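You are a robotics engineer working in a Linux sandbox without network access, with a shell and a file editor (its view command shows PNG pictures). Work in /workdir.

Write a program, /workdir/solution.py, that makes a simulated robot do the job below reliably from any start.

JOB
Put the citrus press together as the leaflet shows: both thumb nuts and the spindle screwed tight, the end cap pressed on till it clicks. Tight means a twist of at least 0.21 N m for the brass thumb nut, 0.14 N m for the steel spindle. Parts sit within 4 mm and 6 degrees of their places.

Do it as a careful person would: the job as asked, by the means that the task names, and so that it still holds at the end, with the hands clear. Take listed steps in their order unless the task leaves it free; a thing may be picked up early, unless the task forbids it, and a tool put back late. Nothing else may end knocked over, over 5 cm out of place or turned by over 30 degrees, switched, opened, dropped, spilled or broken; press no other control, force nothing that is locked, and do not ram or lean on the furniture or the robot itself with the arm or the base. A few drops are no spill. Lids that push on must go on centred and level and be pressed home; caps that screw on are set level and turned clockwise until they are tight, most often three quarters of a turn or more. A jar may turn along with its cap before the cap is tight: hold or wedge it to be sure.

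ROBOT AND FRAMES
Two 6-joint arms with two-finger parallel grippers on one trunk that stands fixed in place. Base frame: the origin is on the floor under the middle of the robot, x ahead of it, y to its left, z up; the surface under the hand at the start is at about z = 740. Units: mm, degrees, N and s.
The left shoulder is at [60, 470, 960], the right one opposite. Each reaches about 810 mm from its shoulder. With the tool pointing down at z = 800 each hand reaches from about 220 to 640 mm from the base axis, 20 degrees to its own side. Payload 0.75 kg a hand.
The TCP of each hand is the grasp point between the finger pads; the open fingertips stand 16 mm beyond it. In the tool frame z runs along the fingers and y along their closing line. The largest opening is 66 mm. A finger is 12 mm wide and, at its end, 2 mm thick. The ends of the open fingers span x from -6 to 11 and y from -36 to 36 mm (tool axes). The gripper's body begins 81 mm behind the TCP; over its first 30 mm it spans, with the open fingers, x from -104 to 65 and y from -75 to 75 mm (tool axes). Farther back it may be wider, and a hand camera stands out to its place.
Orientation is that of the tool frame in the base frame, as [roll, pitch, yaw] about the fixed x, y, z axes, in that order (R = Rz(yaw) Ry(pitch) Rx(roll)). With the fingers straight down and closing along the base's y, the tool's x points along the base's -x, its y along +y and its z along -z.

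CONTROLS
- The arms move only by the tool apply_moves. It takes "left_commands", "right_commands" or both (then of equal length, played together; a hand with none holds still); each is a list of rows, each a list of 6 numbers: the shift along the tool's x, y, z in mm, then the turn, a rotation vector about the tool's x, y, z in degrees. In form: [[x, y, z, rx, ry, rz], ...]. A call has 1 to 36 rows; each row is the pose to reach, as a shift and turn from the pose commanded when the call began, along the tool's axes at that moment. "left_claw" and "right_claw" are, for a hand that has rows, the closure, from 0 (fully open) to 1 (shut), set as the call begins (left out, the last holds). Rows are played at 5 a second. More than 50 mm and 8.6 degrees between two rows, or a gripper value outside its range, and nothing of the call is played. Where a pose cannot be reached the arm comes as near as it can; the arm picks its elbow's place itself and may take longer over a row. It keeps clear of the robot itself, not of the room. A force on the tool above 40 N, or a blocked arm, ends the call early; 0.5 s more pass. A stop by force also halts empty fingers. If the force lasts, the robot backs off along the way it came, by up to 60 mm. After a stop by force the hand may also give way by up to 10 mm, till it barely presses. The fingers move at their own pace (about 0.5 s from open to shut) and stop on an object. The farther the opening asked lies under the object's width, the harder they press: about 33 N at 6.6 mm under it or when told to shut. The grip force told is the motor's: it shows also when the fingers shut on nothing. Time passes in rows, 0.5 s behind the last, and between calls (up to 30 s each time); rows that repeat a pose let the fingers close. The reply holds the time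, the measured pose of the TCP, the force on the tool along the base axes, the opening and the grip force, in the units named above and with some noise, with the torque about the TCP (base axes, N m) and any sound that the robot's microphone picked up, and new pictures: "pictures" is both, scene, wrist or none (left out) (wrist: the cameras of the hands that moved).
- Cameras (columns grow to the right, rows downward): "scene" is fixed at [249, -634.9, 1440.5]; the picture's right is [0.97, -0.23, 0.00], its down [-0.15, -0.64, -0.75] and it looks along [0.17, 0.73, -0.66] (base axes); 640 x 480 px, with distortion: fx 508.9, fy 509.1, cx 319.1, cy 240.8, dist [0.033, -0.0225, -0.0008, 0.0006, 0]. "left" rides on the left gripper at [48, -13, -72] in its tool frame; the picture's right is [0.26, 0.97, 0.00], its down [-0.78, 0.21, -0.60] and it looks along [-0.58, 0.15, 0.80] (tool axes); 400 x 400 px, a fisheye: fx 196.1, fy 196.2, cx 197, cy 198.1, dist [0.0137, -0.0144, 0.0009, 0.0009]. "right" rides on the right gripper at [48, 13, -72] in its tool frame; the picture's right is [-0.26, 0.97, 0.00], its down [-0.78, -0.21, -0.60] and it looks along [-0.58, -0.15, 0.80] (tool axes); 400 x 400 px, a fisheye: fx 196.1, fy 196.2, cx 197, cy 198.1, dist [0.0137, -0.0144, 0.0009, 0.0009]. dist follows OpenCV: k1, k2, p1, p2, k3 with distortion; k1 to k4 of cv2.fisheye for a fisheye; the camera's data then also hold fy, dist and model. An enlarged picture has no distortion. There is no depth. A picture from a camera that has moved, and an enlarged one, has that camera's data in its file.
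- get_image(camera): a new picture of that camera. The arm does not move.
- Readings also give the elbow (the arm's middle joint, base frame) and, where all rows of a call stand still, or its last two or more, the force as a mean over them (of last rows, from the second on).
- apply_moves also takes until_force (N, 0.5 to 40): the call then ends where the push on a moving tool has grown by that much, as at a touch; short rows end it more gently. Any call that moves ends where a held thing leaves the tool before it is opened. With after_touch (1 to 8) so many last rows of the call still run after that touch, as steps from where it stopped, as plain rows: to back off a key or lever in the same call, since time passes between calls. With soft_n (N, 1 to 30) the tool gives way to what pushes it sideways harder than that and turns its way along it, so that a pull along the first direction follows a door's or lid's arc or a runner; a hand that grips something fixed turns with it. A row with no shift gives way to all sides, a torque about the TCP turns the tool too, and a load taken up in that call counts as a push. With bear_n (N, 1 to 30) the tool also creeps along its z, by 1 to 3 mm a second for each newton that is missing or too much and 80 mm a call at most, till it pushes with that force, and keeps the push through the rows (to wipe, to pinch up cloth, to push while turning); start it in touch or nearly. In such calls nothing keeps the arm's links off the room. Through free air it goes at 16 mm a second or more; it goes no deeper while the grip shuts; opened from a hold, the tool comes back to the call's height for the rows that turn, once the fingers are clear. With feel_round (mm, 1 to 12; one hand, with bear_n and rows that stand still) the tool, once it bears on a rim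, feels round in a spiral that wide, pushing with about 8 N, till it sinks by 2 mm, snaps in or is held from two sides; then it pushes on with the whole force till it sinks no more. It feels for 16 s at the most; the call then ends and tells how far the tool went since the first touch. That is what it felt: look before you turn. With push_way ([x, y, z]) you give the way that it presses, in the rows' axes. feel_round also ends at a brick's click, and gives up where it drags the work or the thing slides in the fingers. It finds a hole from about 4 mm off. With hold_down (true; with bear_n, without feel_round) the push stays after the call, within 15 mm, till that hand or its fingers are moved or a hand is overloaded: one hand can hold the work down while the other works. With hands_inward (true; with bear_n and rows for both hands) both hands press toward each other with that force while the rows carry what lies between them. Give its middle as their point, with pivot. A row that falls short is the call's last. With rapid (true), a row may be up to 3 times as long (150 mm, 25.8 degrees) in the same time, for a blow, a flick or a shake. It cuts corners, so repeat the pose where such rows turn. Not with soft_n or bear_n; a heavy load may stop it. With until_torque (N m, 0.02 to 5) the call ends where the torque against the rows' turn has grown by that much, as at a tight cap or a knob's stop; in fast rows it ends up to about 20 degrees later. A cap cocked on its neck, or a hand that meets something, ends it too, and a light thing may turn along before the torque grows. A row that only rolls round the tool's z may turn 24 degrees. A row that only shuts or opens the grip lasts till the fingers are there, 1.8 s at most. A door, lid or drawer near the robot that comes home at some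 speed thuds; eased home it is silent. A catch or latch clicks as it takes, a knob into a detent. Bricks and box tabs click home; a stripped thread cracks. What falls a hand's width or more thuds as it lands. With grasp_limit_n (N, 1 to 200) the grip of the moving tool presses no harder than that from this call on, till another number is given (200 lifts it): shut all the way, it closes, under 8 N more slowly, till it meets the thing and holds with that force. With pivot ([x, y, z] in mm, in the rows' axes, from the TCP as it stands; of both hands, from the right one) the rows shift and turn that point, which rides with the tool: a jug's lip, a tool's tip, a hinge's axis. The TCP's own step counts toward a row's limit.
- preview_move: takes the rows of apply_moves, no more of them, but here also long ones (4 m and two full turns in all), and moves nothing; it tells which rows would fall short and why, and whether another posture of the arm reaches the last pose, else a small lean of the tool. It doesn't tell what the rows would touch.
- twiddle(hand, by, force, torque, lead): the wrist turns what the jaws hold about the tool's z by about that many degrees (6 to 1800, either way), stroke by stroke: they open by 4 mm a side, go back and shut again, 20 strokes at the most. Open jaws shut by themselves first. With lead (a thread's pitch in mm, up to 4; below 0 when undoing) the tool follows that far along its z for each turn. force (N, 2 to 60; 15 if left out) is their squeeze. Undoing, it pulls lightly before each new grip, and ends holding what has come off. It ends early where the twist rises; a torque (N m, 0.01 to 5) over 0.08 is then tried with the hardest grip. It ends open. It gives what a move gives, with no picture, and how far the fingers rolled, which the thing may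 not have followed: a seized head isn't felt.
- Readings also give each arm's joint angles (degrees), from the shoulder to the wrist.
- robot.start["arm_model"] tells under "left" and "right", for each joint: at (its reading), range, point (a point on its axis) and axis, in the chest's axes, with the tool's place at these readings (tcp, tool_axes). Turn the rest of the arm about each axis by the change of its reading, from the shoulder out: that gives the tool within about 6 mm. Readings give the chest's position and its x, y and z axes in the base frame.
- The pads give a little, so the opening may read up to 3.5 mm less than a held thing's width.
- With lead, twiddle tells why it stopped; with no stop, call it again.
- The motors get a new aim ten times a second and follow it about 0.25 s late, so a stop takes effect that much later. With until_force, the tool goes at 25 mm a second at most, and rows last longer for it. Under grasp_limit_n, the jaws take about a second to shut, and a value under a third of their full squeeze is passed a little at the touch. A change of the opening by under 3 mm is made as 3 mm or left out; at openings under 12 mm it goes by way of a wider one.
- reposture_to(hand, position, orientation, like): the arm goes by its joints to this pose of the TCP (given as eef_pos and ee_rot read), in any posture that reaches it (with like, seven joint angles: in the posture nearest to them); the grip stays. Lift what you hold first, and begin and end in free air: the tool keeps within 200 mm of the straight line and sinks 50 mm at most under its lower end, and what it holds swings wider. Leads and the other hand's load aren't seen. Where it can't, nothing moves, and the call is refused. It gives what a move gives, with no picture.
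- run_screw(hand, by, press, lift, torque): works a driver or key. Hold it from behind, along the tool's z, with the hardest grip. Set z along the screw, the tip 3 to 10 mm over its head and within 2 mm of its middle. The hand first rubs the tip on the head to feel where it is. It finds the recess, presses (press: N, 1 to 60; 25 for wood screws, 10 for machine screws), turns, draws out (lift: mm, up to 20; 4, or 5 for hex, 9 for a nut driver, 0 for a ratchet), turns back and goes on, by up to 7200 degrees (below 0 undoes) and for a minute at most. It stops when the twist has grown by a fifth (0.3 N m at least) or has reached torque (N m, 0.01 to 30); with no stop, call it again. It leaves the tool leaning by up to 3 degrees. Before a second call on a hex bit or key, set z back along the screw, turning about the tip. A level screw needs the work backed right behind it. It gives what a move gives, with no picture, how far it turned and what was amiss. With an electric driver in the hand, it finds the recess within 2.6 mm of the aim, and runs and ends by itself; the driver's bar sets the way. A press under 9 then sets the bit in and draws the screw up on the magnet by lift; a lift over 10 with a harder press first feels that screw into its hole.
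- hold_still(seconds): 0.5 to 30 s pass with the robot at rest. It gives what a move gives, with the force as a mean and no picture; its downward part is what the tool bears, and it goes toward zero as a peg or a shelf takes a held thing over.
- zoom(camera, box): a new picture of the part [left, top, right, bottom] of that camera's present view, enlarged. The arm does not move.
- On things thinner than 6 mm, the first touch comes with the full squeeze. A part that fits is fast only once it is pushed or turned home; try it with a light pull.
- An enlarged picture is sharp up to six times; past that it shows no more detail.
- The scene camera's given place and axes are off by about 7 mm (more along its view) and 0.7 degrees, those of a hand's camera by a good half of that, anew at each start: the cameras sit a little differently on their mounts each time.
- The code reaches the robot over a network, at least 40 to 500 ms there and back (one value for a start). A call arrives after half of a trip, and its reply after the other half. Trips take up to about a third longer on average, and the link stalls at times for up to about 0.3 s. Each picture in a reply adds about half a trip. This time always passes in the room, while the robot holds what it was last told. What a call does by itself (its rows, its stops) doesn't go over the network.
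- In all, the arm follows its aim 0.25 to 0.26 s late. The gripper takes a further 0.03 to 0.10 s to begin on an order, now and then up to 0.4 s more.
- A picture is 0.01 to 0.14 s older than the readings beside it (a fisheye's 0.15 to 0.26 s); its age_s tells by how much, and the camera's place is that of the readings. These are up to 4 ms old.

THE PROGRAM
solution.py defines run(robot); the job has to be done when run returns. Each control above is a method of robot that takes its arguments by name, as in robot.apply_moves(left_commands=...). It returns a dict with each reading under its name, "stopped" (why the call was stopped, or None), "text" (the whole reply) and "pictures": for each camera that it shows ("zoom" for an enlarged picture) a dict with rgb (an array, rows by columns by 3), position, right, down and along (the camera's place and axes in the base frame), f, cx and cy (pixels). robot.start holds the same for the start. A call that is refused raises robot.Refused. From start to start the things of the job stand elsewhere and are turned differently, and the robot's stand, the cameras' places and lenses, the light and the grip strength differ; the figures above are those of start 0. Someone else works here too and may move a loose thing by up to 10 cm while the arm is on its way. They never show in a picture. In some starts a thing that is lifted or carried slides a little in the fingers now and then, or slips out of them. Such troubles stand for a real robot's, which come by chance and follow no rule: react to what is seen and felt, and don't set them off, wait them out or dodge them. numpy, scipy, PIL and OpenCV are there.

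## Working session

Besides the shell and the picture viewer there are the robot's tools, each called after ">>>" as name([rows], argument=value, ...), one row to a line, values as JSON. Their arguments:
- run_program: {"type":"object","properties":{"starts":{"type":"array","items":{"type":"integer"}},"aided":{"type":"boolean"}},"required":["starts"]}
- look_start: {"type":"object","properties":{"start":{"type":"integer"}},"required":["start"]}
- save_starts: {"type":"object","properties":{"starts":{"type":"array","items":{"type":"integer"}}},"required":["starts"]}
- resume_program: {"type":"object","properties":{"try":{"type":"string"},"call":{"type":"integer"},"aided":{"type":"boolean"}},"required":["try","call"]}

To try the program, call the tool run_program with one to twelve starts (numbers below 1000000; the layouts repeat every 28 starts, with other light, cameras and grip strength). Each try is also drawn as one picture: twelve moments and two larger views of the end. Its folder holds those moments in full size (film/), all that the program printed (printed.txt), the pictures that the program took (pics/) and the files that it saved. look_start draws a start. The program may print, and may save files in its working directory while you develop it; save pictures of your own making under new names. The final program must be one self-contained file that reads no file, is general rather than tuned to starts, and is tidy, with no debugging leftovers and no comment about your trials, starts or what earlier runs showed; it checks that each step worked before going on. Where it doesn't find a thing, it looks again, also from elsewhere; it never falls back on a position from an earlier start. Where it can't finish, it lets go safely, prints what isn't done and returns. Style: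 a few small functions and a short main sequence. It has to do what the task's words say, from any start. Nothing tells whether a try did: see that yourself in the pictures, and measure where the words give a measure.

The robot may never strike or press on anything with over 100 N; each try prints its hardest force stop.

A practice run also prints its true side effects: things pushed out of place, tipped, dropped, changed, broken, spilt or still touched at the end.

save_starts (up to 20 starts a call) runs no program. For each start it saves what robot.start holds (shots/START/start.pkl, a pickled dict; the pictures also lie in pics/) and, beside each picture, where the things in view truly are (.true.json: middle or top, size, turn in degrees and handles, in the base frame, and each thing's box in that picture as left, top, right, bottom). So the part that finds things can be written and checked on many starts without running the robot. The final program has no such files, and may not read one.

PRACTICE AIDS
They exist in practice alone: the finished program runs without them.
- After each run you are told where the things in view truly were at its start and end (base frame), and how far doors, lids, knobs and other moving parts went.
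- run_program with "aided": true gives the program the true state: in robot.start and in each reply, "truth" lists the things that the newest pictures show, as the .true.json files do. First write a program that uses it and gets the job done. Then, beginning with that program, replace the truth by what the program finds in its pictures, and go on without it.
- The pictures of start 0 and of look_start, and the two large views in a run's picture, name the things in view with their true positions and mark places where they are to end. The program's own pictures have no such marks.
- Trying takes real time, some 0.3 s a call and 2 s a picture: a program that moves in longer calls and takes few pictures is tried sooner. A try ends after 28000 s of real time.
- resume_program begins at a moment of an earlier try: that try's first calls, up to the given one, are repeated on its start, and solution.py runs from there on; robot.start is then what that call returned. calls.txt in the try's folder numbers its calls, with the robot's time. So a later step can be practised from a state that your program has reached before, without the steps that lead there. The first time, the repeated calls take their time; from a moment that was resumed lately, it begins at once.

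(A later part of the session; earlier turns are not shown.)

>>> run_program(starts=[12,13,8,14,16,6,7])

```text
start 12: the program ran to its end; ended at 794 s after 432 calls; force stops 0; side effects: cp nut1 is still touched; picture: runs/035_start12/film.png
truly, at the start (base frame, mm): press base middle [452.0, 31.0, 857.0], turned -96.0 degrees; black drip dish middle [585.0, 213.0, 747.0], turned 48.0 degrees; juice beaker middle [339.0, 128.0, 770.0], turned 101.0 degrees; wide red bracket middle [490.0, 296.0, 744.0], turned -85.0 degrees; juice cone middle [322.0, -352.0, 754.0], turned 69.0 degrees; brass pip sieve middle [270.0, -139.0, 748.0], turned -1.0 degrees; ribbed reamer middle [271.0, -274.0, 757.0], turned 68.0 degrees; black sleeve middle [546.0, 15.0, 782.0], turned -164.0 degrees; return spring middle [325.0, -110.0, 767.0], turned -93.0 degrees; black sleeve middle [600.0, -230.0, 782.0], turned -5.0 degrees; return spring middle [376.0, -92.0, 767.0], turned 111.0 degrees; domed press plate middle [353.0, 264.0, 751.0], turned -90.0 degrees; narrow red bridge middle [272.0, 199.0, 747.0], turned -92.0 degrees; black handwheel middle [307.0, 40.0, 746.0], turned -45.0 degrees; brass thumb nut middle [336.0, -43.0, 747.0], turned 164.0 degrees; brass thumb nut middle [485.0, 166.0, 747.0], turned 10.0 degrees
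truly, at the end (base frame, mm): press base middle [388.0, 91.0, 859.0], turned -146.0 degrees; black drip dish middle [585.0, 213.0, 747.0], turned 48.0 degrees; juice beaker middle [603.0, 377.0, 770.0], turned 131.0 degrees; wide red bracket middle [490.0, 296.0, 744.0], turned -85.0 degrees; juice cone middle [322.0, -352.0, 754.0], turned 69.0 degrees; brass pip sieve middle [270.0, -139.0, 748.0], turned -1.0 degrees; ribbed reamer middle [271.0, -274.0, 757.0], turned 68.0 degrees; black sleeve middle [546.0, 15.0, 782.0], turned -164.0 degrees; return spring middle [325.0, -110.0, 767.0], turned -93.0 degrees; black sleeve middle [600.0, -230.0, 782.0], turned -5.0 degrees; return spring middle [376.0, -92.0, 767.0], turned 111.0 degrees; domed press plate middle [353.0, 264.0, 751.0], turned -90.0 degrees; narrow red bridge middle [389.0, 88.0, 956.0], turned 34.0 degrees; black handwheel middle [258.0, 31.0, 746.0], turned -135.0 degrees; brass thumb nut middle [336.0, -43.0, 747.0], turned 164.0 degrees; brass thumb nut middle [342.0, 56.0, 970.0], turned 14.0 degrees

start 13: the program ran to its end; ended at 1153 s after 831 calls; force stops 0; side effects: cp bridge is still touched; picture: runs/035_start13/film.png
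truly, at the start (base frame, mm): press base middle [480.0, -20.0, 857.0], turned -90.0 degrees; black drip dish middle [569.0, 321.0, 747.0], turned -15.0 degrees; juice beaker middle [607.0, -57.0, 770.0], turned -135.0 degrees; wide red bracket middle [569.0, 202.0, 744.0], turned -170.0 degrees; juice cone middle [332.0, -157.0, 754.0], turned 160.0 degrees; brass pip sieve middle [297.0, 6.0, 748.0], turned -49.0 degrees; ribbed reamer middle [355.0, -286.0, 757.0], turned 42.0 degrees; black sleeve middle [496.0, -143.0, 782.0], turned 120.0 degrees; return spring middle [638.0, -229.0, 767.0], turned -66.0 degrees; black sleeve middle [283.0, -239.0, 782.0], turned -142.0 degrees; return spring middle [637.0, -172.0, 767.0], turned -6.0 degrees; domed press plate middle [412.0, 200.0, 751.0], turned 108.0 degrees; narrow red bridge middle [312.0, 156.0, 747.0], turned -102.0 degrees; black handwheel middle [337.0, -380.0, 746.0], turned 111.0 degrees; brass thumb nut middle [343.0, -114.0, 747.0], turned 52.0 degrees; brass thumb nut middle [371.0, -16.0, 747.0], turned -126.0 degrees
truly, at the end (base frame, mm): press base middle [432.0, 140.0, 858.0], turned -121.0 degrees; black drip dish middle [569.0, 321.0, 747.0], turned -15.0 degrees; juice beaker middle [607.0, -57.0, 770.0], turned -135.0 degrees; wide red bracket middle [621.0, 163.0, 744.0], turned 105.0 degrees; juice cone middle [332.0, -157.0, 754.0], turned 160.0 degrees; brass pip sieve middle [297.0, 6.0, 748.0], turned -49.0 degrees; ribbed reamer middle [355.0, -286.0, 757.0], turned 42.0 degrees; black sleeve middle [496.0, -143.0, 782.0], turned 120.0 degrees; return spring middle [638.0, -229.0, 767.0], turned -66.0 degrees; black sleeve middle [283.0, -239.0, 782.0], turned -142.0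 degrees; return spring middle [637.0, -172.0, 767.0], turned -6.0 degrees; domed press plate middle [364.0, 331.0, 751.0], turned 179.0 degrees; narrow red bridge middle [431.0, 140.0, 954.0], turned -121.0 degrees; black handwheel middle [337.0, -380.0, 746.0], turned 111.0 degrees; brass thumb nut middle [343.0, -114.0, 747.0], turned 52.0 degrees; brass thumb nut middle [401.0, 91.0, 969.0], turned -150.0 degrees

start 8: the program ran to its end; ended at 1460 s after 769 calls; force stops 0; side effects: none; picture: runs/035_start8/film.png
truly, at the start (base frame, mm): press base middle [480.0, -21.0, 857.0], turned -88.0 degrees; black drip dish middle [636.0, 261.0, 747.0], turned -155.0 degrees; juice beaker middle [645.0, 71.0, 770.0], turned 163.0 degrees; wide red bracket middle [504.0, 268.0, 744.0], turned -111.0 degrees; juice cone middle [638.0, -267.0, 755.0], turned 66.0 degrees; brass pip sieve middle [336.0, -172.0, 748.0], turned 152.0 degrees; ribbed reamer middle [367.0, -395.0, 757.0], turned 77.0 degrees; black sleeve middle [614.0, -22.0, 782.0], turned -153.0 degrees; return spring middle [336.0, -74.0, 767.0], turned 143.0 degrees; black sleeve middle [552.0, -388.0, 782.0], turned -52.0 degrees; return spring middle [624.0, -117.0, 767.0], turned -5.0 degrees; domed press plate middle [377.0, 183.0, 751.0], turned -85.0 degrees; narrow red bridge middle [309.0, 229.0, 747.0], turned -92.0 degrees; black handwheel middle [287.0, 16.0, 746.0], turned -176.0 degrees; brass thumb nut middle [353.0, -26.0, 747.0], turned 99.0 degrees; brass thumb nut middle [251.0, 211.0, 747.0], turned -23.0 degrees
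truly, at the end (base frame, mm): press base middle [377.0, 99.0, 857.0], turned -139.0 degrees; black drip dish middle [636.0, 261.0, 747.0], turned -155.0 degrees; juice beaker middle [645.0, 71.0, 770.0], turned 163.0 degrees; wide red bracket middle [504.0, 268.0, 744.0], turned -111.0 degrees; juice cone middle [638.0, -267.0, 755.0], turned 66.0 degrees; brass pip sieve middle [336.0, -172.0, 748.0], turned 152.0 degrees; ribbed reamer middle [367.0, -395.0, 757.0], turned 77.0 degrees; black sleeve middle [614.0, -22.0, 782.0], turned -153.0 degrees; return spring middle [336.0, -74.0, 767.0], turned 143.0 degrees; black sleeve middle [552.0, -388.0, 782.0], turned -52.0 degrees; return spring middle [624.0, -117.0, 767.0], turned -5.0 degrees; domed press plate middle [398.0, 270.0, 751.0], turned -105.0 degrees; narrow red bridge middle [376.0, 99.0, 954.0], turned 41.0 degrees; black handwheel middle [534.0, 137.0, 746.0], turned -115.0 degrees; brass thumb nut middle [278.0, -61.0, 747.0], turned 69.0 degrees; brass thumb nut middle [420.0, 137.0, 968.0], turned -126.0 degrees

start 14: the program ran to its end; ended at 1047 s after 806 calls; force stops 0; side effects: none; picture: runs/035_start14/film.png
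truly, at the start (base frame, mm): press base middle [500.0, 97.0, 857.0], turned 178.0 degrees; black drip dish middle [645.0, 324.0, 747.0], turned 90.0 degrees; juice beaker middle [619.0, 241.0, 770.0], turned 57.0 degrees; wide red bracket middle [504.0, 354.0, 744.0], turned 82.0 degrees; juice cone middle [304.0, 10.0, 754.0], turned 119.0 degrees; brass pip sieve middle [317.0, 131.0, 748.0], turned -91.0 degrees; ribbed reamer middle [365.0, -254.0, 757.0], turned 172.0 degrees; black sleeve middle [309.0, -169.0, 782.0], turned -126.0 degrees; return spring middle [352.0, -109.0, 767.0], turned 70.0 degrees; black sleeve middle [660.0, -243.0, 782.0], turned 164.0 degrees; return spring middle [308.0, -234.0, 767.0], turned -63.0 degrees; domed press plate middle [377.0, 331.0, 751.0], turned -95.0 degrees; narrow red bridge middle [296.0, 371.0, 747.0], turned -92.0 degrees; black handwheel middle [358.0, 12.0, 746.0], turned -8.0 degrees; brass thumb nut middle [527.0, -16.0, 747.0], turned 13.0 degrees; brass thumb nut middle [526.0, 202.0, 747.0], turned -61.0 degrees
truly, at the end (base frame, mm): press base middle [500.0, 97.0, 857.0], turned 178.0 degrees; black drip dish middle [636.0, 424.0, 747.0], turned -121.0 degrees; juice beaker middle [619.0, 241.0, 770.0], turned 57.0 degrees; wide red bracket middle [504.0, 354.0, 744.0], turned 82.0 degrees; juice cone middle [304.0, 10.0, 754.0], turned 119.0 degrees; brass pip sieve middle [317.0, 131.0, 748.0], turned -91.0 degrees; ribbed reamer middle [365.0, -254.0, 757.0], turned 172.0 degrees; black sleeve middle [309.0, -169.0, 782.0], turned -126.0 degrees; return spring middle [352.0, -109.0, 767.0], turned 70.0 degrees; black sleeve middle [660.0, -243.0, 782.0], turned 164.0 degrees; return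 spring middle [308.0, -234.0, 767.0], turned -63.0 degrees; domed press plate middle [377.0, 331.0, 751.0], turned -94.0 degrees; narrow red bridge middle [296.0, 371.0, 747.0], turned -92.0 degrees; black handwheel middle [358.0, 12.0, 746.0], turned -8.0 degrees; brass thumb nut middle [348.0, 282.0, 749.0], turned 48.0 degrees; brass thumb nut middle [526.0, 203.0, 747.0], turned -56.0 degrees

start 16: the program ran to its end; ended at 904 s after 634 calls; force stops 0; side effects: none; picture: runs/035_start16/film.png
truly, at the start (base frame, mm): press base middle [461.0, -34.0, 857.0], turned -90.0 degrees; black drip dish middle [628.0, 287.0, 747.0], turned 135.0 degrees; juice beaker middle [585.0, -10.0, 770.0], turned -85.0 degrees; wide red bracket middle [534.0, 222.0, 744.0], turned -91.0 degrees; juice cone middle [662.0, -284.0, 754.0], turned -86.0 degrees; brass pip sieve middle [276.0, -176.0, 748.0], turned -2.0 degrees; ribbed reamer middle [343.0, -364.0, 757.0], turned 24.0 degrees; black sleeve middle [363.0, 24.0, 782.0], turned -138.0 degrees; return spring middle [646.0, -167.0, 767.0], turned 90.0 degrees; black sleeve middle [567.0, -87.0, 782.0], turned -17.0 degrees; return spring middle [373.0, -243.0, 767.0], turned 78.0 degrees; domed press plate middle [394.0, 155.0, 751.0], turned -99.0 degrees; narrow red bridge middle [285.0, 259.0, 747.0], turned -93.0 degrees; black handwheel middle [338.0, -89.0, 746.0], turned 168.0 degrees; brass thumb nut middle [537.0, 90.0, 747.0], turned 36.0 degrees; brass thumb nut middle [288.0, -21.0, 747.0], turned -77.0 degrees
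truly, at the end (base frame, mm):

start 6: the program ran to its end; ended at 1018 s after 738 calls; force stops 0; side effects: none; picture: runs/035_start6/film.png
truly, at the start (base frame, mm): press base middle [455.0, 92.0, 857.0], turned -98.0 degrees; black drip dish middle [629.0, 190.0, 747.0], turned -59.0 degrees; juice beaker middle [662.0, 416.0, 770.0], turned 9.0 degrees; wide red bracket middle [499.0, 315.0, 744.0], turned -88.0 degrees; juice cone middle [368.0, -50.0, 754.0], turned 170.0 degrees; brass pip sieve middle [299.0, 65.0, 748.0], turned -97.0 degrees; ribbed reamer middle [287.0, -20.0, 757.0], turned -97.0 degrees; black sleeve middle [621.0, 113.0, 782.0], turned -143.0 degrees; return spring middle [601.0, 47.0, 767.0], turned 134.0 degrees; black sleeve middle [338.0, -257.0, 782.0], turned 101.0 degrees; return spring middle [628.0, -30.0, 767.0], turned 119.0 degrees; domed press plate middle [387.0, 316.0, 751.0], turned -98.0 degrees; narrow red bridge middle [270.0, 282.0, 747.0], turned -87.0 degrees; black handwheel middle [300.0, -136.0, 746.0], turned -61.0 degrees; brass thumb nut middle [478.0, 437.0, 747.0], turned -115.0 degrees; brass thumb nut middle [294.0, 133.0, 747.0], turned 100.0 degrees
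truly, at the end (base frame, mm): press base middle [455.0, 92.0, 857.0], turned -98.0 degrees; black drip dish middle [629.0, 190.0, 747.0], turned -59.0 degrees; juice beaker middle [620.0, 429.0, 770.0], turned -1.0 degrees; wide red bracket middle [499.0, 315.0, 744.0], turned -88.0 degrees; juice cone middle [333.0, -24.0, 755.0], turned 77.0 degrees; brass pip sieve middle [299.0, 65.0, 748.0], turned -97.0 degrees; ribbed reamer middle [285.0, -20.0, 757.0], turned -98.0 degrees; black sleeve middle [621.0, 113.0, 782.0], turned -143.0 degrees; return spring middle [601.0, 47.0, 767.0], turned 134.0 degrees; black sleeve middle [338.0, -257.0, 782.0], turned 101.0 degrees; return spring middle [628.0, -30.0, 767.0], turned 119.0 degrees; domed press plate middle [387.0, 316.0, 751.0], turned -98.0 degrees; narrow red bridge middle [270.0, 282.0, 747.0], turned -87.0 degrees; black handwheel middle [300.0, -136.0, 746.0], turned -61.0 degrees; brass thumb nut middle [478.0, 437.0, 747.0], turned -115.0 degrees; brass thumb nut middle [294.0, 133.0, 747.0], turned 100.0 degrees

start 7: the program ran to its end; ended at 978 s after 682 calls; force stops 0; side effects: none; picture: runs/035_start7/film.png
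truly, at the start (base frame, mm): press base middle [548.0, -44.0, 857.0], turned -141.0 degrees; black drip dish middle [508.0, 339.0, 747.0], turned -154.0 degrees; juice beaker middle [628.0, 247.0, 770.0], turned -112.0 degrees; wide red bracket middle [504.0, 199.0, 744.0], turned 103.0 degrees; juice cone middle [370.0, -361.0, 754.0], turned 1.0 degrees; brass pip sieve middle [339.0, -167.0, 748.0], turned 152.0 degrees; ribbed reamer middle [315.0, -293.0, 757.0], turned 13.0 degrees; black sleeve middle [362.0, -9.0, 782.0], turned -87.0 degrees; return spring middle [639.0, -330.0, 767.0], turned 31.0 degrees; black sleeve middle [638.0, -211.0, 782.0], turned -7.0 degrees; return spring middle [385.0, -69.0, 767.0], turned 16.0 degrees; domed press plate middle [388.0, 220.0, 751.0], turned -90.0 degrees; narrow red bridge middle [304.0, 184.0, 747.0], turned 70.0 degrees; black handwheel middle [303.0, -41.0, 746.0], turned 88.0 degrees; brass thumb nut middle [332.0, 45.0, 747.0], turned -95.0 degrees; brass thumb nut middle [591.0, 108.0, 747.0], turned 8.0 degrees
truly, at the end (base frame, mm): press base middle [548.0, -44.0, 857.0], turned -141.0 degrees; black drip dish middle [585.0, 335.0, 747.0], turned 150.0 degrees; juice beaker middle [628.0, 247.0, 770.0], turned -112.0 degrees; wide red bracket middle [504.0, 199.0, 744.0], turned 103.0 degrees; juice cone middle [370.0, -361.0, 754.0], turned 1.0 degrees; brass pip sieve middle [289.0, -160.0, 748.0], turned -30.0 degrees; ribbed reamer middle [315.0, -293.0, 757.0], turned 13.0 degrees; black sleeve middle [362.0, -9.0, 782.0], turned -87.0 degrees; return spring middle [639.0, -330.0, 767.0], turned 31.0 degrees; black sleeve middle [638.0, -211.0, 782.0], turned -7.0 degrees; return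 spring middle [385.0, -69.0, 767.0], turned 16.0 degrees; domed press plate middle [388.0, 220.0, 751.0], turned -90.0 degrees; narrow red bridge middle [304.0, 184.0, 747.0], turned 70.0 degrees; black handwheel middle [303.0, -41.0, 746.0], turned 88.0 degrees; brass thumb nut middle [332.0, 45.0, 747.0], turned -95.0 degrees; brass thumb nut middle [482.0, 349.0, 747.0], turned -20.0 degrees
```

```bash
cd /workdir; for s in 12 13 8; do echo == $s; grep -E "TRIAL|TWIDDLE|PRINT|STOPPED|Error|Trouble" runs/035_start$s/dbg.txt | cut -c8-330; done
```

```text
== 12
#432 apply_moves STOPPED stopped in row 3 (left hand): the held thing left the tool; the commanded pose is now the measured one
se Trouble(reply["stopped"])
th>.Trouble: stopped in row 3 (left hand): the held thing left the tool; the commanded pose is now the measured one
== 13
#131 apply_moves STOPPED stopped in row 5 (left hand): the held thing left the tool; the commanded pose is now the measured one
#131 PRINT Trouble: stopped in row 5 (left hand): the held thing left the tool; the commanded pose is now the measured one ['go', 'go', 'follow', 'follow', 'play']
#529 TRIAL 0 0 2 at [ 0.8 -0.6 21.6] free [-0.04  0.   -0.03  0.01] tw [0.09 0.1  0.17 0.17 0.25 0.23 0.19 0.17 0.15 0.13] gap 28.8 28.8 22.8
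#551 TRIAL -2.5 0 2 at [ 2.4  0.3 21.4] free [-0.02 -0.04 -0.02 -0.01] tw [0.01 0.04 0.08 0.13 0.17 0.2  0.22 0.19 0.16 0.18] gap 29.0 28.8 23.5
#573 TRIAL -5 0 2 at [ 3.6 -0.6 17.2] free [-0.02  0.01 -0.05 -0.02] tw [0.08 0.03 0.05 0.11 0.13 0.19 0.22 0.23 0.2  0.18] gap 29.0 28.8 22.8
#594 TRIAL 2 0 2 at [-2.4 -0.5 22.4] free [-0.07 -0.03 -0.02 -0.04] tw [0.02 0.05 0.09 0.09 0.09 0.11 0.18 0.19 0.14 0.01] gap 28.8 28.3 22.6
#616 TRIAL 0 -4.5 2 at [-1.   0.2 18.4] free [-0.02 -0.04 -0.04 -0.01] tw [-0.11  0.05  0.05  0.04  0.11  0.12  0.13  0.2   0.14  0.12] gap 28.8 28.8 22.5
#638 TRIAL -2.5 -4.5 2 at [ 2.9 -0.9 16.3] free [-0.02 -0.05  0.   -0.04] tw [0.04 0.08 0.06 0.07 0.08 0.11 0.17 0.21 0.18 0.16] gap 29.2 28.5 22.9
#660 TRIAL -2.5 -4.5 1 at [ 1.1 -0.5 18.3] free [-0.04 -0.04  0.   -0.03] tw [0.11 0.1  0.06 0.08 0.04 0.01 0.04 0.02 0.04 0.04] gap 29.2 28.8 23.6
#682 TRIAL -2.5 -4.5 6 at [ 3.7  0.3 18.6] free [-0.04 -0.01 -0.03 -0.03] tw [0.08 0.05 0.15 0.14 0.13 0.16 0.21 0.16 0.04 0.07] gap 29.2 28.8 23.2
#704 TRIAL 0 0 2 at [ 1.2  1.2 22.1] free [-0.02 -0.02 -0.01 -0.02] tw [0.02 0.1  0.15 0.22 0.25 0.21 0.17 0.17 0.14 0.12] gap 28.8 29.2 23.6
#722 TRIAL -2.5 0 2 at [ 2.5 -1.1 22.5] free [-0.05 -0.03 -0.02 -0.04] tw [0.08 0.18 0.18 0.19 0.24 0.18 0.19 0.21 0.09 0.02] gap 28.8 29.2 22.4
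#744 TRIAL -5 0 2 at [ 5.  -2.7 17.6] free [-0.05 -0.02 -0.05 -0.02] tw [0.1  0.11 0.16 0.23 0.23 0.27 0.18 0.19 0.04 0.05] gap 28.8 28.5 23.1
#764 TRIAL 2 0 2 at [-2.8  0.  23.4] free [-0.02 -0.01 -0.04 -0.04] tw [ 0.04  0.09  0.08  0.17  0.17  0.14  0.16  0.05 -0.07  0.  ] gap 28.8 28.1 23.5
#783 TRIAL 0 -4.5 2 at [-1.5  0.4 17. ] free [-0.04 -0.03 -0.03 -0.02] tw [0.07 0.05 0.08 0.15 0.2  0.23 0.31 0.25 0.17 0.23] gap 28.5 29.0 22.6
#805 TRIAL -2.5 -4.5 2 at [ 4.9 -0.8 16. ] free [-0.07 -0.05 -0.02  0.03] tw [0.02 0.03 0.09 0.12 0.19 0.2  0.23 0.25 0.27 0.23] gap 28.5 28.8 23.0
#827 TRIAL -2.5 -4.5 1 at [ 2.7  0.7 15.9] free [-0.04 -0.03 -0.02 -0.03] tw [0.07 0.13 0.13 0.12 0.17 0.15 0.14 0.15 0.15 0.11] gap 28.8 28.5 22.9
#831 apply_moves STOPPED stopped in row 2 (left hand): the held thing left the tool; the commanded pose is now the measured one
se Trouble(why)
th>.Trouble: stopped in row 2 (left hand): the held thing left the tool; the commanded pose is now the measured one
== 8
#457 TRIAL 0 0 2 at [-0.3  0.8 21. ] free [-0.02 -0.02 -0.04 -0.05] tw [0.1  0.15 0.25 0.25 0.25 0.29 0.3  0.27 0.26 0.27] gap 28.6 29.0 24.9
#476 TRIAL -2.5 0 2 at [ 0.8 -1.  22.5] free [-0.03 -0.04 -0.07  0.01] tw [0.05 0.11 0.18 0.21 0.22 0.26 0.33 0.3  0.28 0.23] gap 28.6 28.8 25.0
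#498 TRIAL -5 0 2 at [ 4.6 -0.2 22.5] free [-0.04 -0.08 -0.05 -0.03] tw [0.11 0.14 0.16 0.15 0.17 0.22 0.21 0.28 0.34 0.33] gap 28.8 28.8 24.7
#517 TRIAL 2 0 2 at [-1.7 -2.2 23.7] free [-0.06 -0.02 -0.02 -0.03] tw [0.08 0.2  0.15 0.16 0.08 0.16 0.2  0.31 0.32 0.3 ] gap 28.8 28.8 25.2
#539 TRIAL 0 -4.5 2 at [-1.   1.9 17.5] free [ 0.   -0.05 -0.04 -0.05] tw [0.1  0.19 0.14 0.11 0.12 0.15 0.23 0.22 0.24 0.3 ] gap 28.8 28.8 24.7
#560 TRIAL -2.5 -4.5 2 at [ 2.6 -1.8 18.5] free [-0.05 -0.02 -0.05 -0.03] tw [0.12 0.24 0.17 0.22 0.19 0.09 0.18 0.24 0.28 0.29] gap 28.8 28.7 25.2
#579 TRIAL -2.5 -4.5 1 at [ 2.2 -0.2 18.4] free [-0.07 -0.03 -0.06 -0.03] tw [0.17 0.26 0.24 0.22 0.19 0.21 0.16 0.13 0.2  0.13] gap 28.7 28.6 25.6
#599 TRIAL -2.5 -4.5 6 at [ 3.   1.1 17.9] free [-0.04 -0.04 -0.04 -0.03] tw [ 0.14  0.2   0.12  0.26  0.31  0.16  0.24  0.15  0.17 -0.11] gap 28.6 23.7 24.5
#617 TRIAL 0 0 2 at [-0.2  0.4 23.3] free [-0.04  0.01 -0.05 -0.01] tw [0.13 0.1  0.11 0.13 0.18 0.22 0.28 0.31 0.23 0.28] gap 29.0 28.6 24.7
#639 TRIAL -2.5 0 2 at [ 3.   1.4 23.5] free [-0.04 -0.03 -0.05  0.  ] tw [0.07 0.13 0.08 0.09 0.14 0.18 0.22 0.3  0.25 0.24] gap 29.0 28.6 24.8
#658 TRIAL -5 0 2 at [ 7.8 -0.1 22. ] free [-0.04 -0.05 -0.03 -0.05] tw [0.02 0.16 0.11 0.11 0.21 0.22 0.22 0.23 0.25 0.24] gap 29.1 28.6 23.6
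#676 TRIAL 2 0 2 at [-3.4  0.  23. ] free [-0.04 -0.03 -0.07 -0.05] tw [ 0.09  0.12  0.14  0.17  0.19  0.22  0.22 -0.04  0.01  0.07] gap 28.6 26.7 25.3
#695 TRIAL 0 -4.5 2 at [-2.1  0.3 16.8] free [-0.02 -0.02 -0.02 -0.04] tw [0.07 0.16 0.2  0.16 0.2  0.15 0.16 0.19 0.25 0.22] gap 29.0 28.4 23.8
#717 TRIAL -2.5 -4.5 2 at [ 4.9 -0.4 21. ] free [-0.02 -0.01 -0.05 -0.04] tw [0.12 0.29 0.31 0.21 0.19 0.18 0.19 0.09 0.11 0.08] gap 28.8 28.8 25.0
#738 TRIAL -2.5 -4.5 1 at [ 3.7 -0.9 17.5] free [ 0.   -0.02 -0.01 -0.06] tw [0.1  0.26 0.3  0.33 0.28 0.32 0.23 0.26 0.23 0.21] gap 28.8 29.1 24.4
#757 TRIAL -2.5 -4.5 6 at [ 0.5  0.8 18.6] free [-0.02 -0.03 -0.05 -0.04] tw [0.09 0.29 0.15 0.09 0.24 0.27 0.11 0.18 0.25 0.07] gap 28.8 28.6 24.9
#764 twiddle STOPPED the twist at the wrist rose to the torque asked for
#764 TWIDDLE 0.22 ['fingers rolled: 0.0', 'strokes: 2', 'stopped: the twist at the wrist rose to the torque asked for']
#765 twiddle STOPPED the twist at the wrist rose to the torque asked for
#765 TWIDDLE 0.3 ['fingers rolled: 10.0', 'strokes: 2', 'stopped: the twist at the wrist rose to the torque asked for']
#766 TWIDDLE 0.45 ['fingers rolled: 30.0', 'strokes: 1']
```

```bash
cd /workdir; for s in 14 16 6 7; do echo == $s; grep -E "PICK|STATE|PRINT|STOPPED|Error|Trouble|NO MOVE|HEARD|MISSING" runs/035_start$s/dbg.txt | sed -E 's/[a-z]+\([-0-9,]*\) //g' | cut -c8-170; done
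```

```text
== 14
#117 spind(626,-52,13,T90) MISSING []
#117 PRINT Trouble: no move ['go']
#194 spind(626,-52,13,T90) MISSING []
#194 PRINT Trouble: no move ['go']
#268 spind(627,-51,13,T90) MISSING []
#268 PICK spindle right [627. -51.] -> [ 270. -124.  753.] tilt 90 cost 9.2
#301 PICK thumb nut left [527. 210.] -> [285. 218. 754.] tilt 48 cost 3.9
#312 apply_moves STOPPED stopped in row 4 (left hand): the held thing left the tool; the commanded pose is now the measured one
#312 PRINT Trouble: stopped in row 4 (left hand): the held thing left the tool; the commanded pose is now the measured one ['go', 'go', 'follow', 'follow', 'play']
#398 spind(271,-91,13,T90) MISSING []
#398 PICK thumb nut left [530.  -8.] -> [285. 218. 754.] tilt 48 cost 6.1
#412 apply_moves STOPPED stopped in row 9 (left hand): the held thing left the tool; the commanded pose is now the measured one
#412 HEARD thud
#412 PRINT Trouble: stopped in row 9 (left hand): the held thing left the tool; the commanded pose is now the measured one ['travel', 'fly', 'follow', 'follow', 'p
#494 spind(271,-91,13,T90) MISSING []
#494 STATE thumb nut 0
#494 PICK drip dish left [644. 335.] -> [285. 218. 769.] tilt 35 cost 4.0
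#525 PRINT Trouble: the drip dish is not where it was ['one', 'flip_to', 'set_down', 'put_down', 'confirm']
#605 spind(271,-91,13,T90) MISSING []
#605 PICK drip dish left [283. 197.] -> [285. 218. 769.] tilt 45 cost 4.0
#635 PICK drip dish left [284. 223.] -> [630. 435. 754.] tilt 48 cost 4.3
#742 spind(271,-92,13,T90) dish(635,435,14,T180) MISSING []
#742 STATE drip dish 180
#742 PICK drip dish left [635. 435.] -> [285. 218. 769.] tilt 48 cost 4.4
#774 STATE drip dish 90
#774 PICK drip dish left [283. 226.] -> [630. 435. 740.] tilt 45 cost 3.9
#806 STATE drip dish 0
== 16
#119 spind(642,-381,13,T90) MISSING []
#119 PICK end cap left [321. 150.] -> [384. 309. 750.] tilt 48 cost 4.5
#148 PICK end cap left [392. 313.] -> [270.  75. 757.] tilt 48 cost 4.6
#253 spind(642,-381,13,T90) cap(271,73,17,T180) MISSING []
#253 STATE end cap 180
#253 PICK end cap left [271.  73.] -> [414. 339. 750.] tilt 48 cost 4.6
#285 STATE end cap 90
#285 PICK end cap left [420. 346.] -> [270.  75. 740.] tilt 48 cost 4.4
#312 STATE end cap 0
#312 PICK pip sieve right [ 279. -174.] -> [ 285. -165.  767.] tilt 35 cost 2.8
#340 PICK pip sieve right [ 286. -172.] -> [ 285. -195.  756.] tilt 48 cost 4.1
#440 spind(642,-381,13,T90) sieve(287,-193,16,T180) MISSING []
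#440 STATE pip sieve 180
#440 PICK pip sieve right [ 287. -193.] -> [ 285. -165.  767.] tilt 48 cost 4.1
#470 STATE pip sieve 90
#470 PICK pip sieve right [ 286. -172.] -> [ 285. -195.  740.] tilt 35 cost 2.8
#498 STATE pip sieve 0
#498 PICK thumb nut left [539.  93.] -> [368. 315. 754.] tilt 48 cost 4.0
#527 PICK thumb nut left [372. 316.] -> [390. 315. 755.] tilt 48 cost 4.1
#634 spind(642,-381,13,T90) MISSING []
#634 STATE thumb nut 0
== 6
#119 spind(374,-165,13,T90) MISSING []
#119 PICK juice cone right [371. -45.] -> [345. -45. 769.] tilt 35 cost 3.2
#127 PRINT Trouble: the juice cone is not where it was ['flip_to', 'set_down', 'pick', 'approach', 'confirm']
#211 spind(374,-165,13,T90) cone(345,-73,5,T42) MISSING []
#211 PICK juice cone right [345. -73.] -> [345. -30. 769.] tilt 60 cost 3.8
#238 PRINT Trouble: the juice cone is not where it was ['one', 'flip_to', 'set_down', 'put_down', 'confirm']
#314 spind(374,-165,13,T90) MISSING []
#314 STATE juice cone 0
#314 PICK beaker left [661. 425.] -> [615. 465. 762.] tilt 60 cost 4.4
#345 PICK beaker left [619. 436.] -> [615. 435. 800.] tilt 48 cost 4.3
#459 spind(374,-165,13,T90) beake(621,434,60,T180) MISSING []
#459 STATE beaker 180
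#459 PICK beaker left [621. 434.] -> [615. 465. 762.] tilt 48 cost 4.3
#488 STATE beaker 85
#488 PICK beaker left [618. 434.] -> [615. 435. 740.] tilt 60 cost 4.5
#518 STATE beaker 0
#518 PICK end cap right [520. -22.] -> [270. -75. 740.] tilt 25 cost 5.8
#549 PICK end cap right [271. -73.] -> [ 270. -216.  750.] tilt 48 cost 4.7
#579 PICK end cap right [ 269. -225.] -> [270. -75. 757.] tilt 48 cost 4.3
#684 spind(374,-165,13,T90) cap(275,-76,17,T180) MISSING []
#684 STATE end cap 180
#684 PICK end cap right [275. -76.] -> [ 270. -234.  750.] tilt 48 cost 4.5
#712 STATE end cap 90
#712 PICK end cap right [ 271. -224.] -> [270. -75. 740.] tilt 48 cost 4.6
#738 STATE end cap 0
== 7
#118 spind(711,-336,13,T90) MISSING []
#118 PICK drip dish left [512. 334.] -> [495. 352. 769.] tilt 45 cost 4.1
#146 PICK drip dish left [497. 345.] -> [420.  60. 754.] tilt 40 cost 4.2
#248 spind(711,-336,13,T90) dish(423,58,14,T180) MISSING []
#248 STATE drip dish 180
#248 PICK drip dish left [423.  58.] -> [495. 352. 769.] tilt 40 cost 4.2
#276 STATE drip dish 90
#276 PICK drip dish left [497. 344.] -> [585. 330. 740.] tilt 45 cost 4.2
#305 STATE drip dish 0
#305 PICK thumb nut left [592. 102.] -> [480. 338. 754.] tilt 48 cost 4.0
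#333 PICK thumb nut left [480. 344.] -> [480. 345. 755.] tilt 48 cost 4.2
#435 spind(711,-336,13,T90) nut(482,346,15,T180) MISSING []
#435 STATE thumb nut 180
#435 PICK thumb nut left [482. 346.] -> [480. 338. 754.] tilt 48 cost 4.2
#467 STATE thumb nut 90
#467 PICK thumb nut left [484. 346.] -> [480. 345. 740.] tilt 48 cost 3.4
#493 STATE thumb nut 0
#493 PICK pip sieve right [ 337. -170.] -> [ 285. -135.  767.] tilt 35 cost 2.8
#520 PICK pip sieve right [ 282. -142.] -> [ 285. -165.  756.] tilt 48 cost 4.3
#625 spind(711,-336,13,T90) sieve(287,-162,16,T180) MISSING []
#625 STATE pip sieve 180
#625 PICK pip sieve right [ 287. -162.] -> [ 285. -135.  767.] tilt 48 cost 4.3
#653 STATE pip sieve 90
#653 PICK pip sieve right [ 287. -141.] -> [ 285. -165.  740.] tilt 35 cost 2.8
#682 STATE pip sieve 0
```

```bash
cd /workdir; ls; cat mk.sh; wc -l src/*.py; ls dev; df -h . | tail -1
```

```text
dev
dl.sh
mk.sh
mont.py
pics
runs
shots
sm.py
solution.py
src
start0
tab.py
v
#!/bin/bash
# mk.sh [dev files]: builds solution.py
cd /workdir
if [ $# = 0 ]; then cat src/[a-z]_*.py > solution.py; else cat src/[a-z]_*.py dev/show.py dev/dbg.py "$@" > solution.py; fi
python3 -c "exec(open('solution.py').read())" && wc -l solution.py
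   128 src/a_geometry.py
   136 src/b_shapes.py
    93 src/c_parts.py
   102 src/d_robot.py
   132 src/e_belief.py
   235 src/f_pictures.py
   175 src/g_arm.py
   145 src/h_search.py
    71 src/i_world.py
    87 src/j_ways.py
   149 src/k_survey.py
   172 src/l_grasps.py
   134 src/m_skills.py
   143 src/n_tow.py
   133 src/o_fitting.py
   106 src/p_screwing.py
    76 src/q_main.py
  2217 total
calib.py
cases.py
cs.py
dbg.py
e1.py
e2.py
e3.py
e4.py
e5.py
e6.py
ed.py
exp.py
j1.py
kin.py
lib.py
models.py
pfit.py
plot.py
r1.py
r2.py
r3.py
r4.py
r5.py
replay.py
s1.py
s2.py
s3.py
s4.py
s5.py
s6.py
show.py
t1.py
t2.py
t3.py
t4.py
t5.py
t6.py
t7.py
trace.py
u1.py
u10.py
u2.py
u3.py
u4.py
u5.py
u6.py
u7.py
u8.py
u9.py
vis.py
w1.py
w2.py
w3.py
w4.py
x1.py
x2.py
x3.py
x4.py
x5.py
x6.py
x7.py
y1.py
/dev/vda        252G  8.3G   73G  11% /
```

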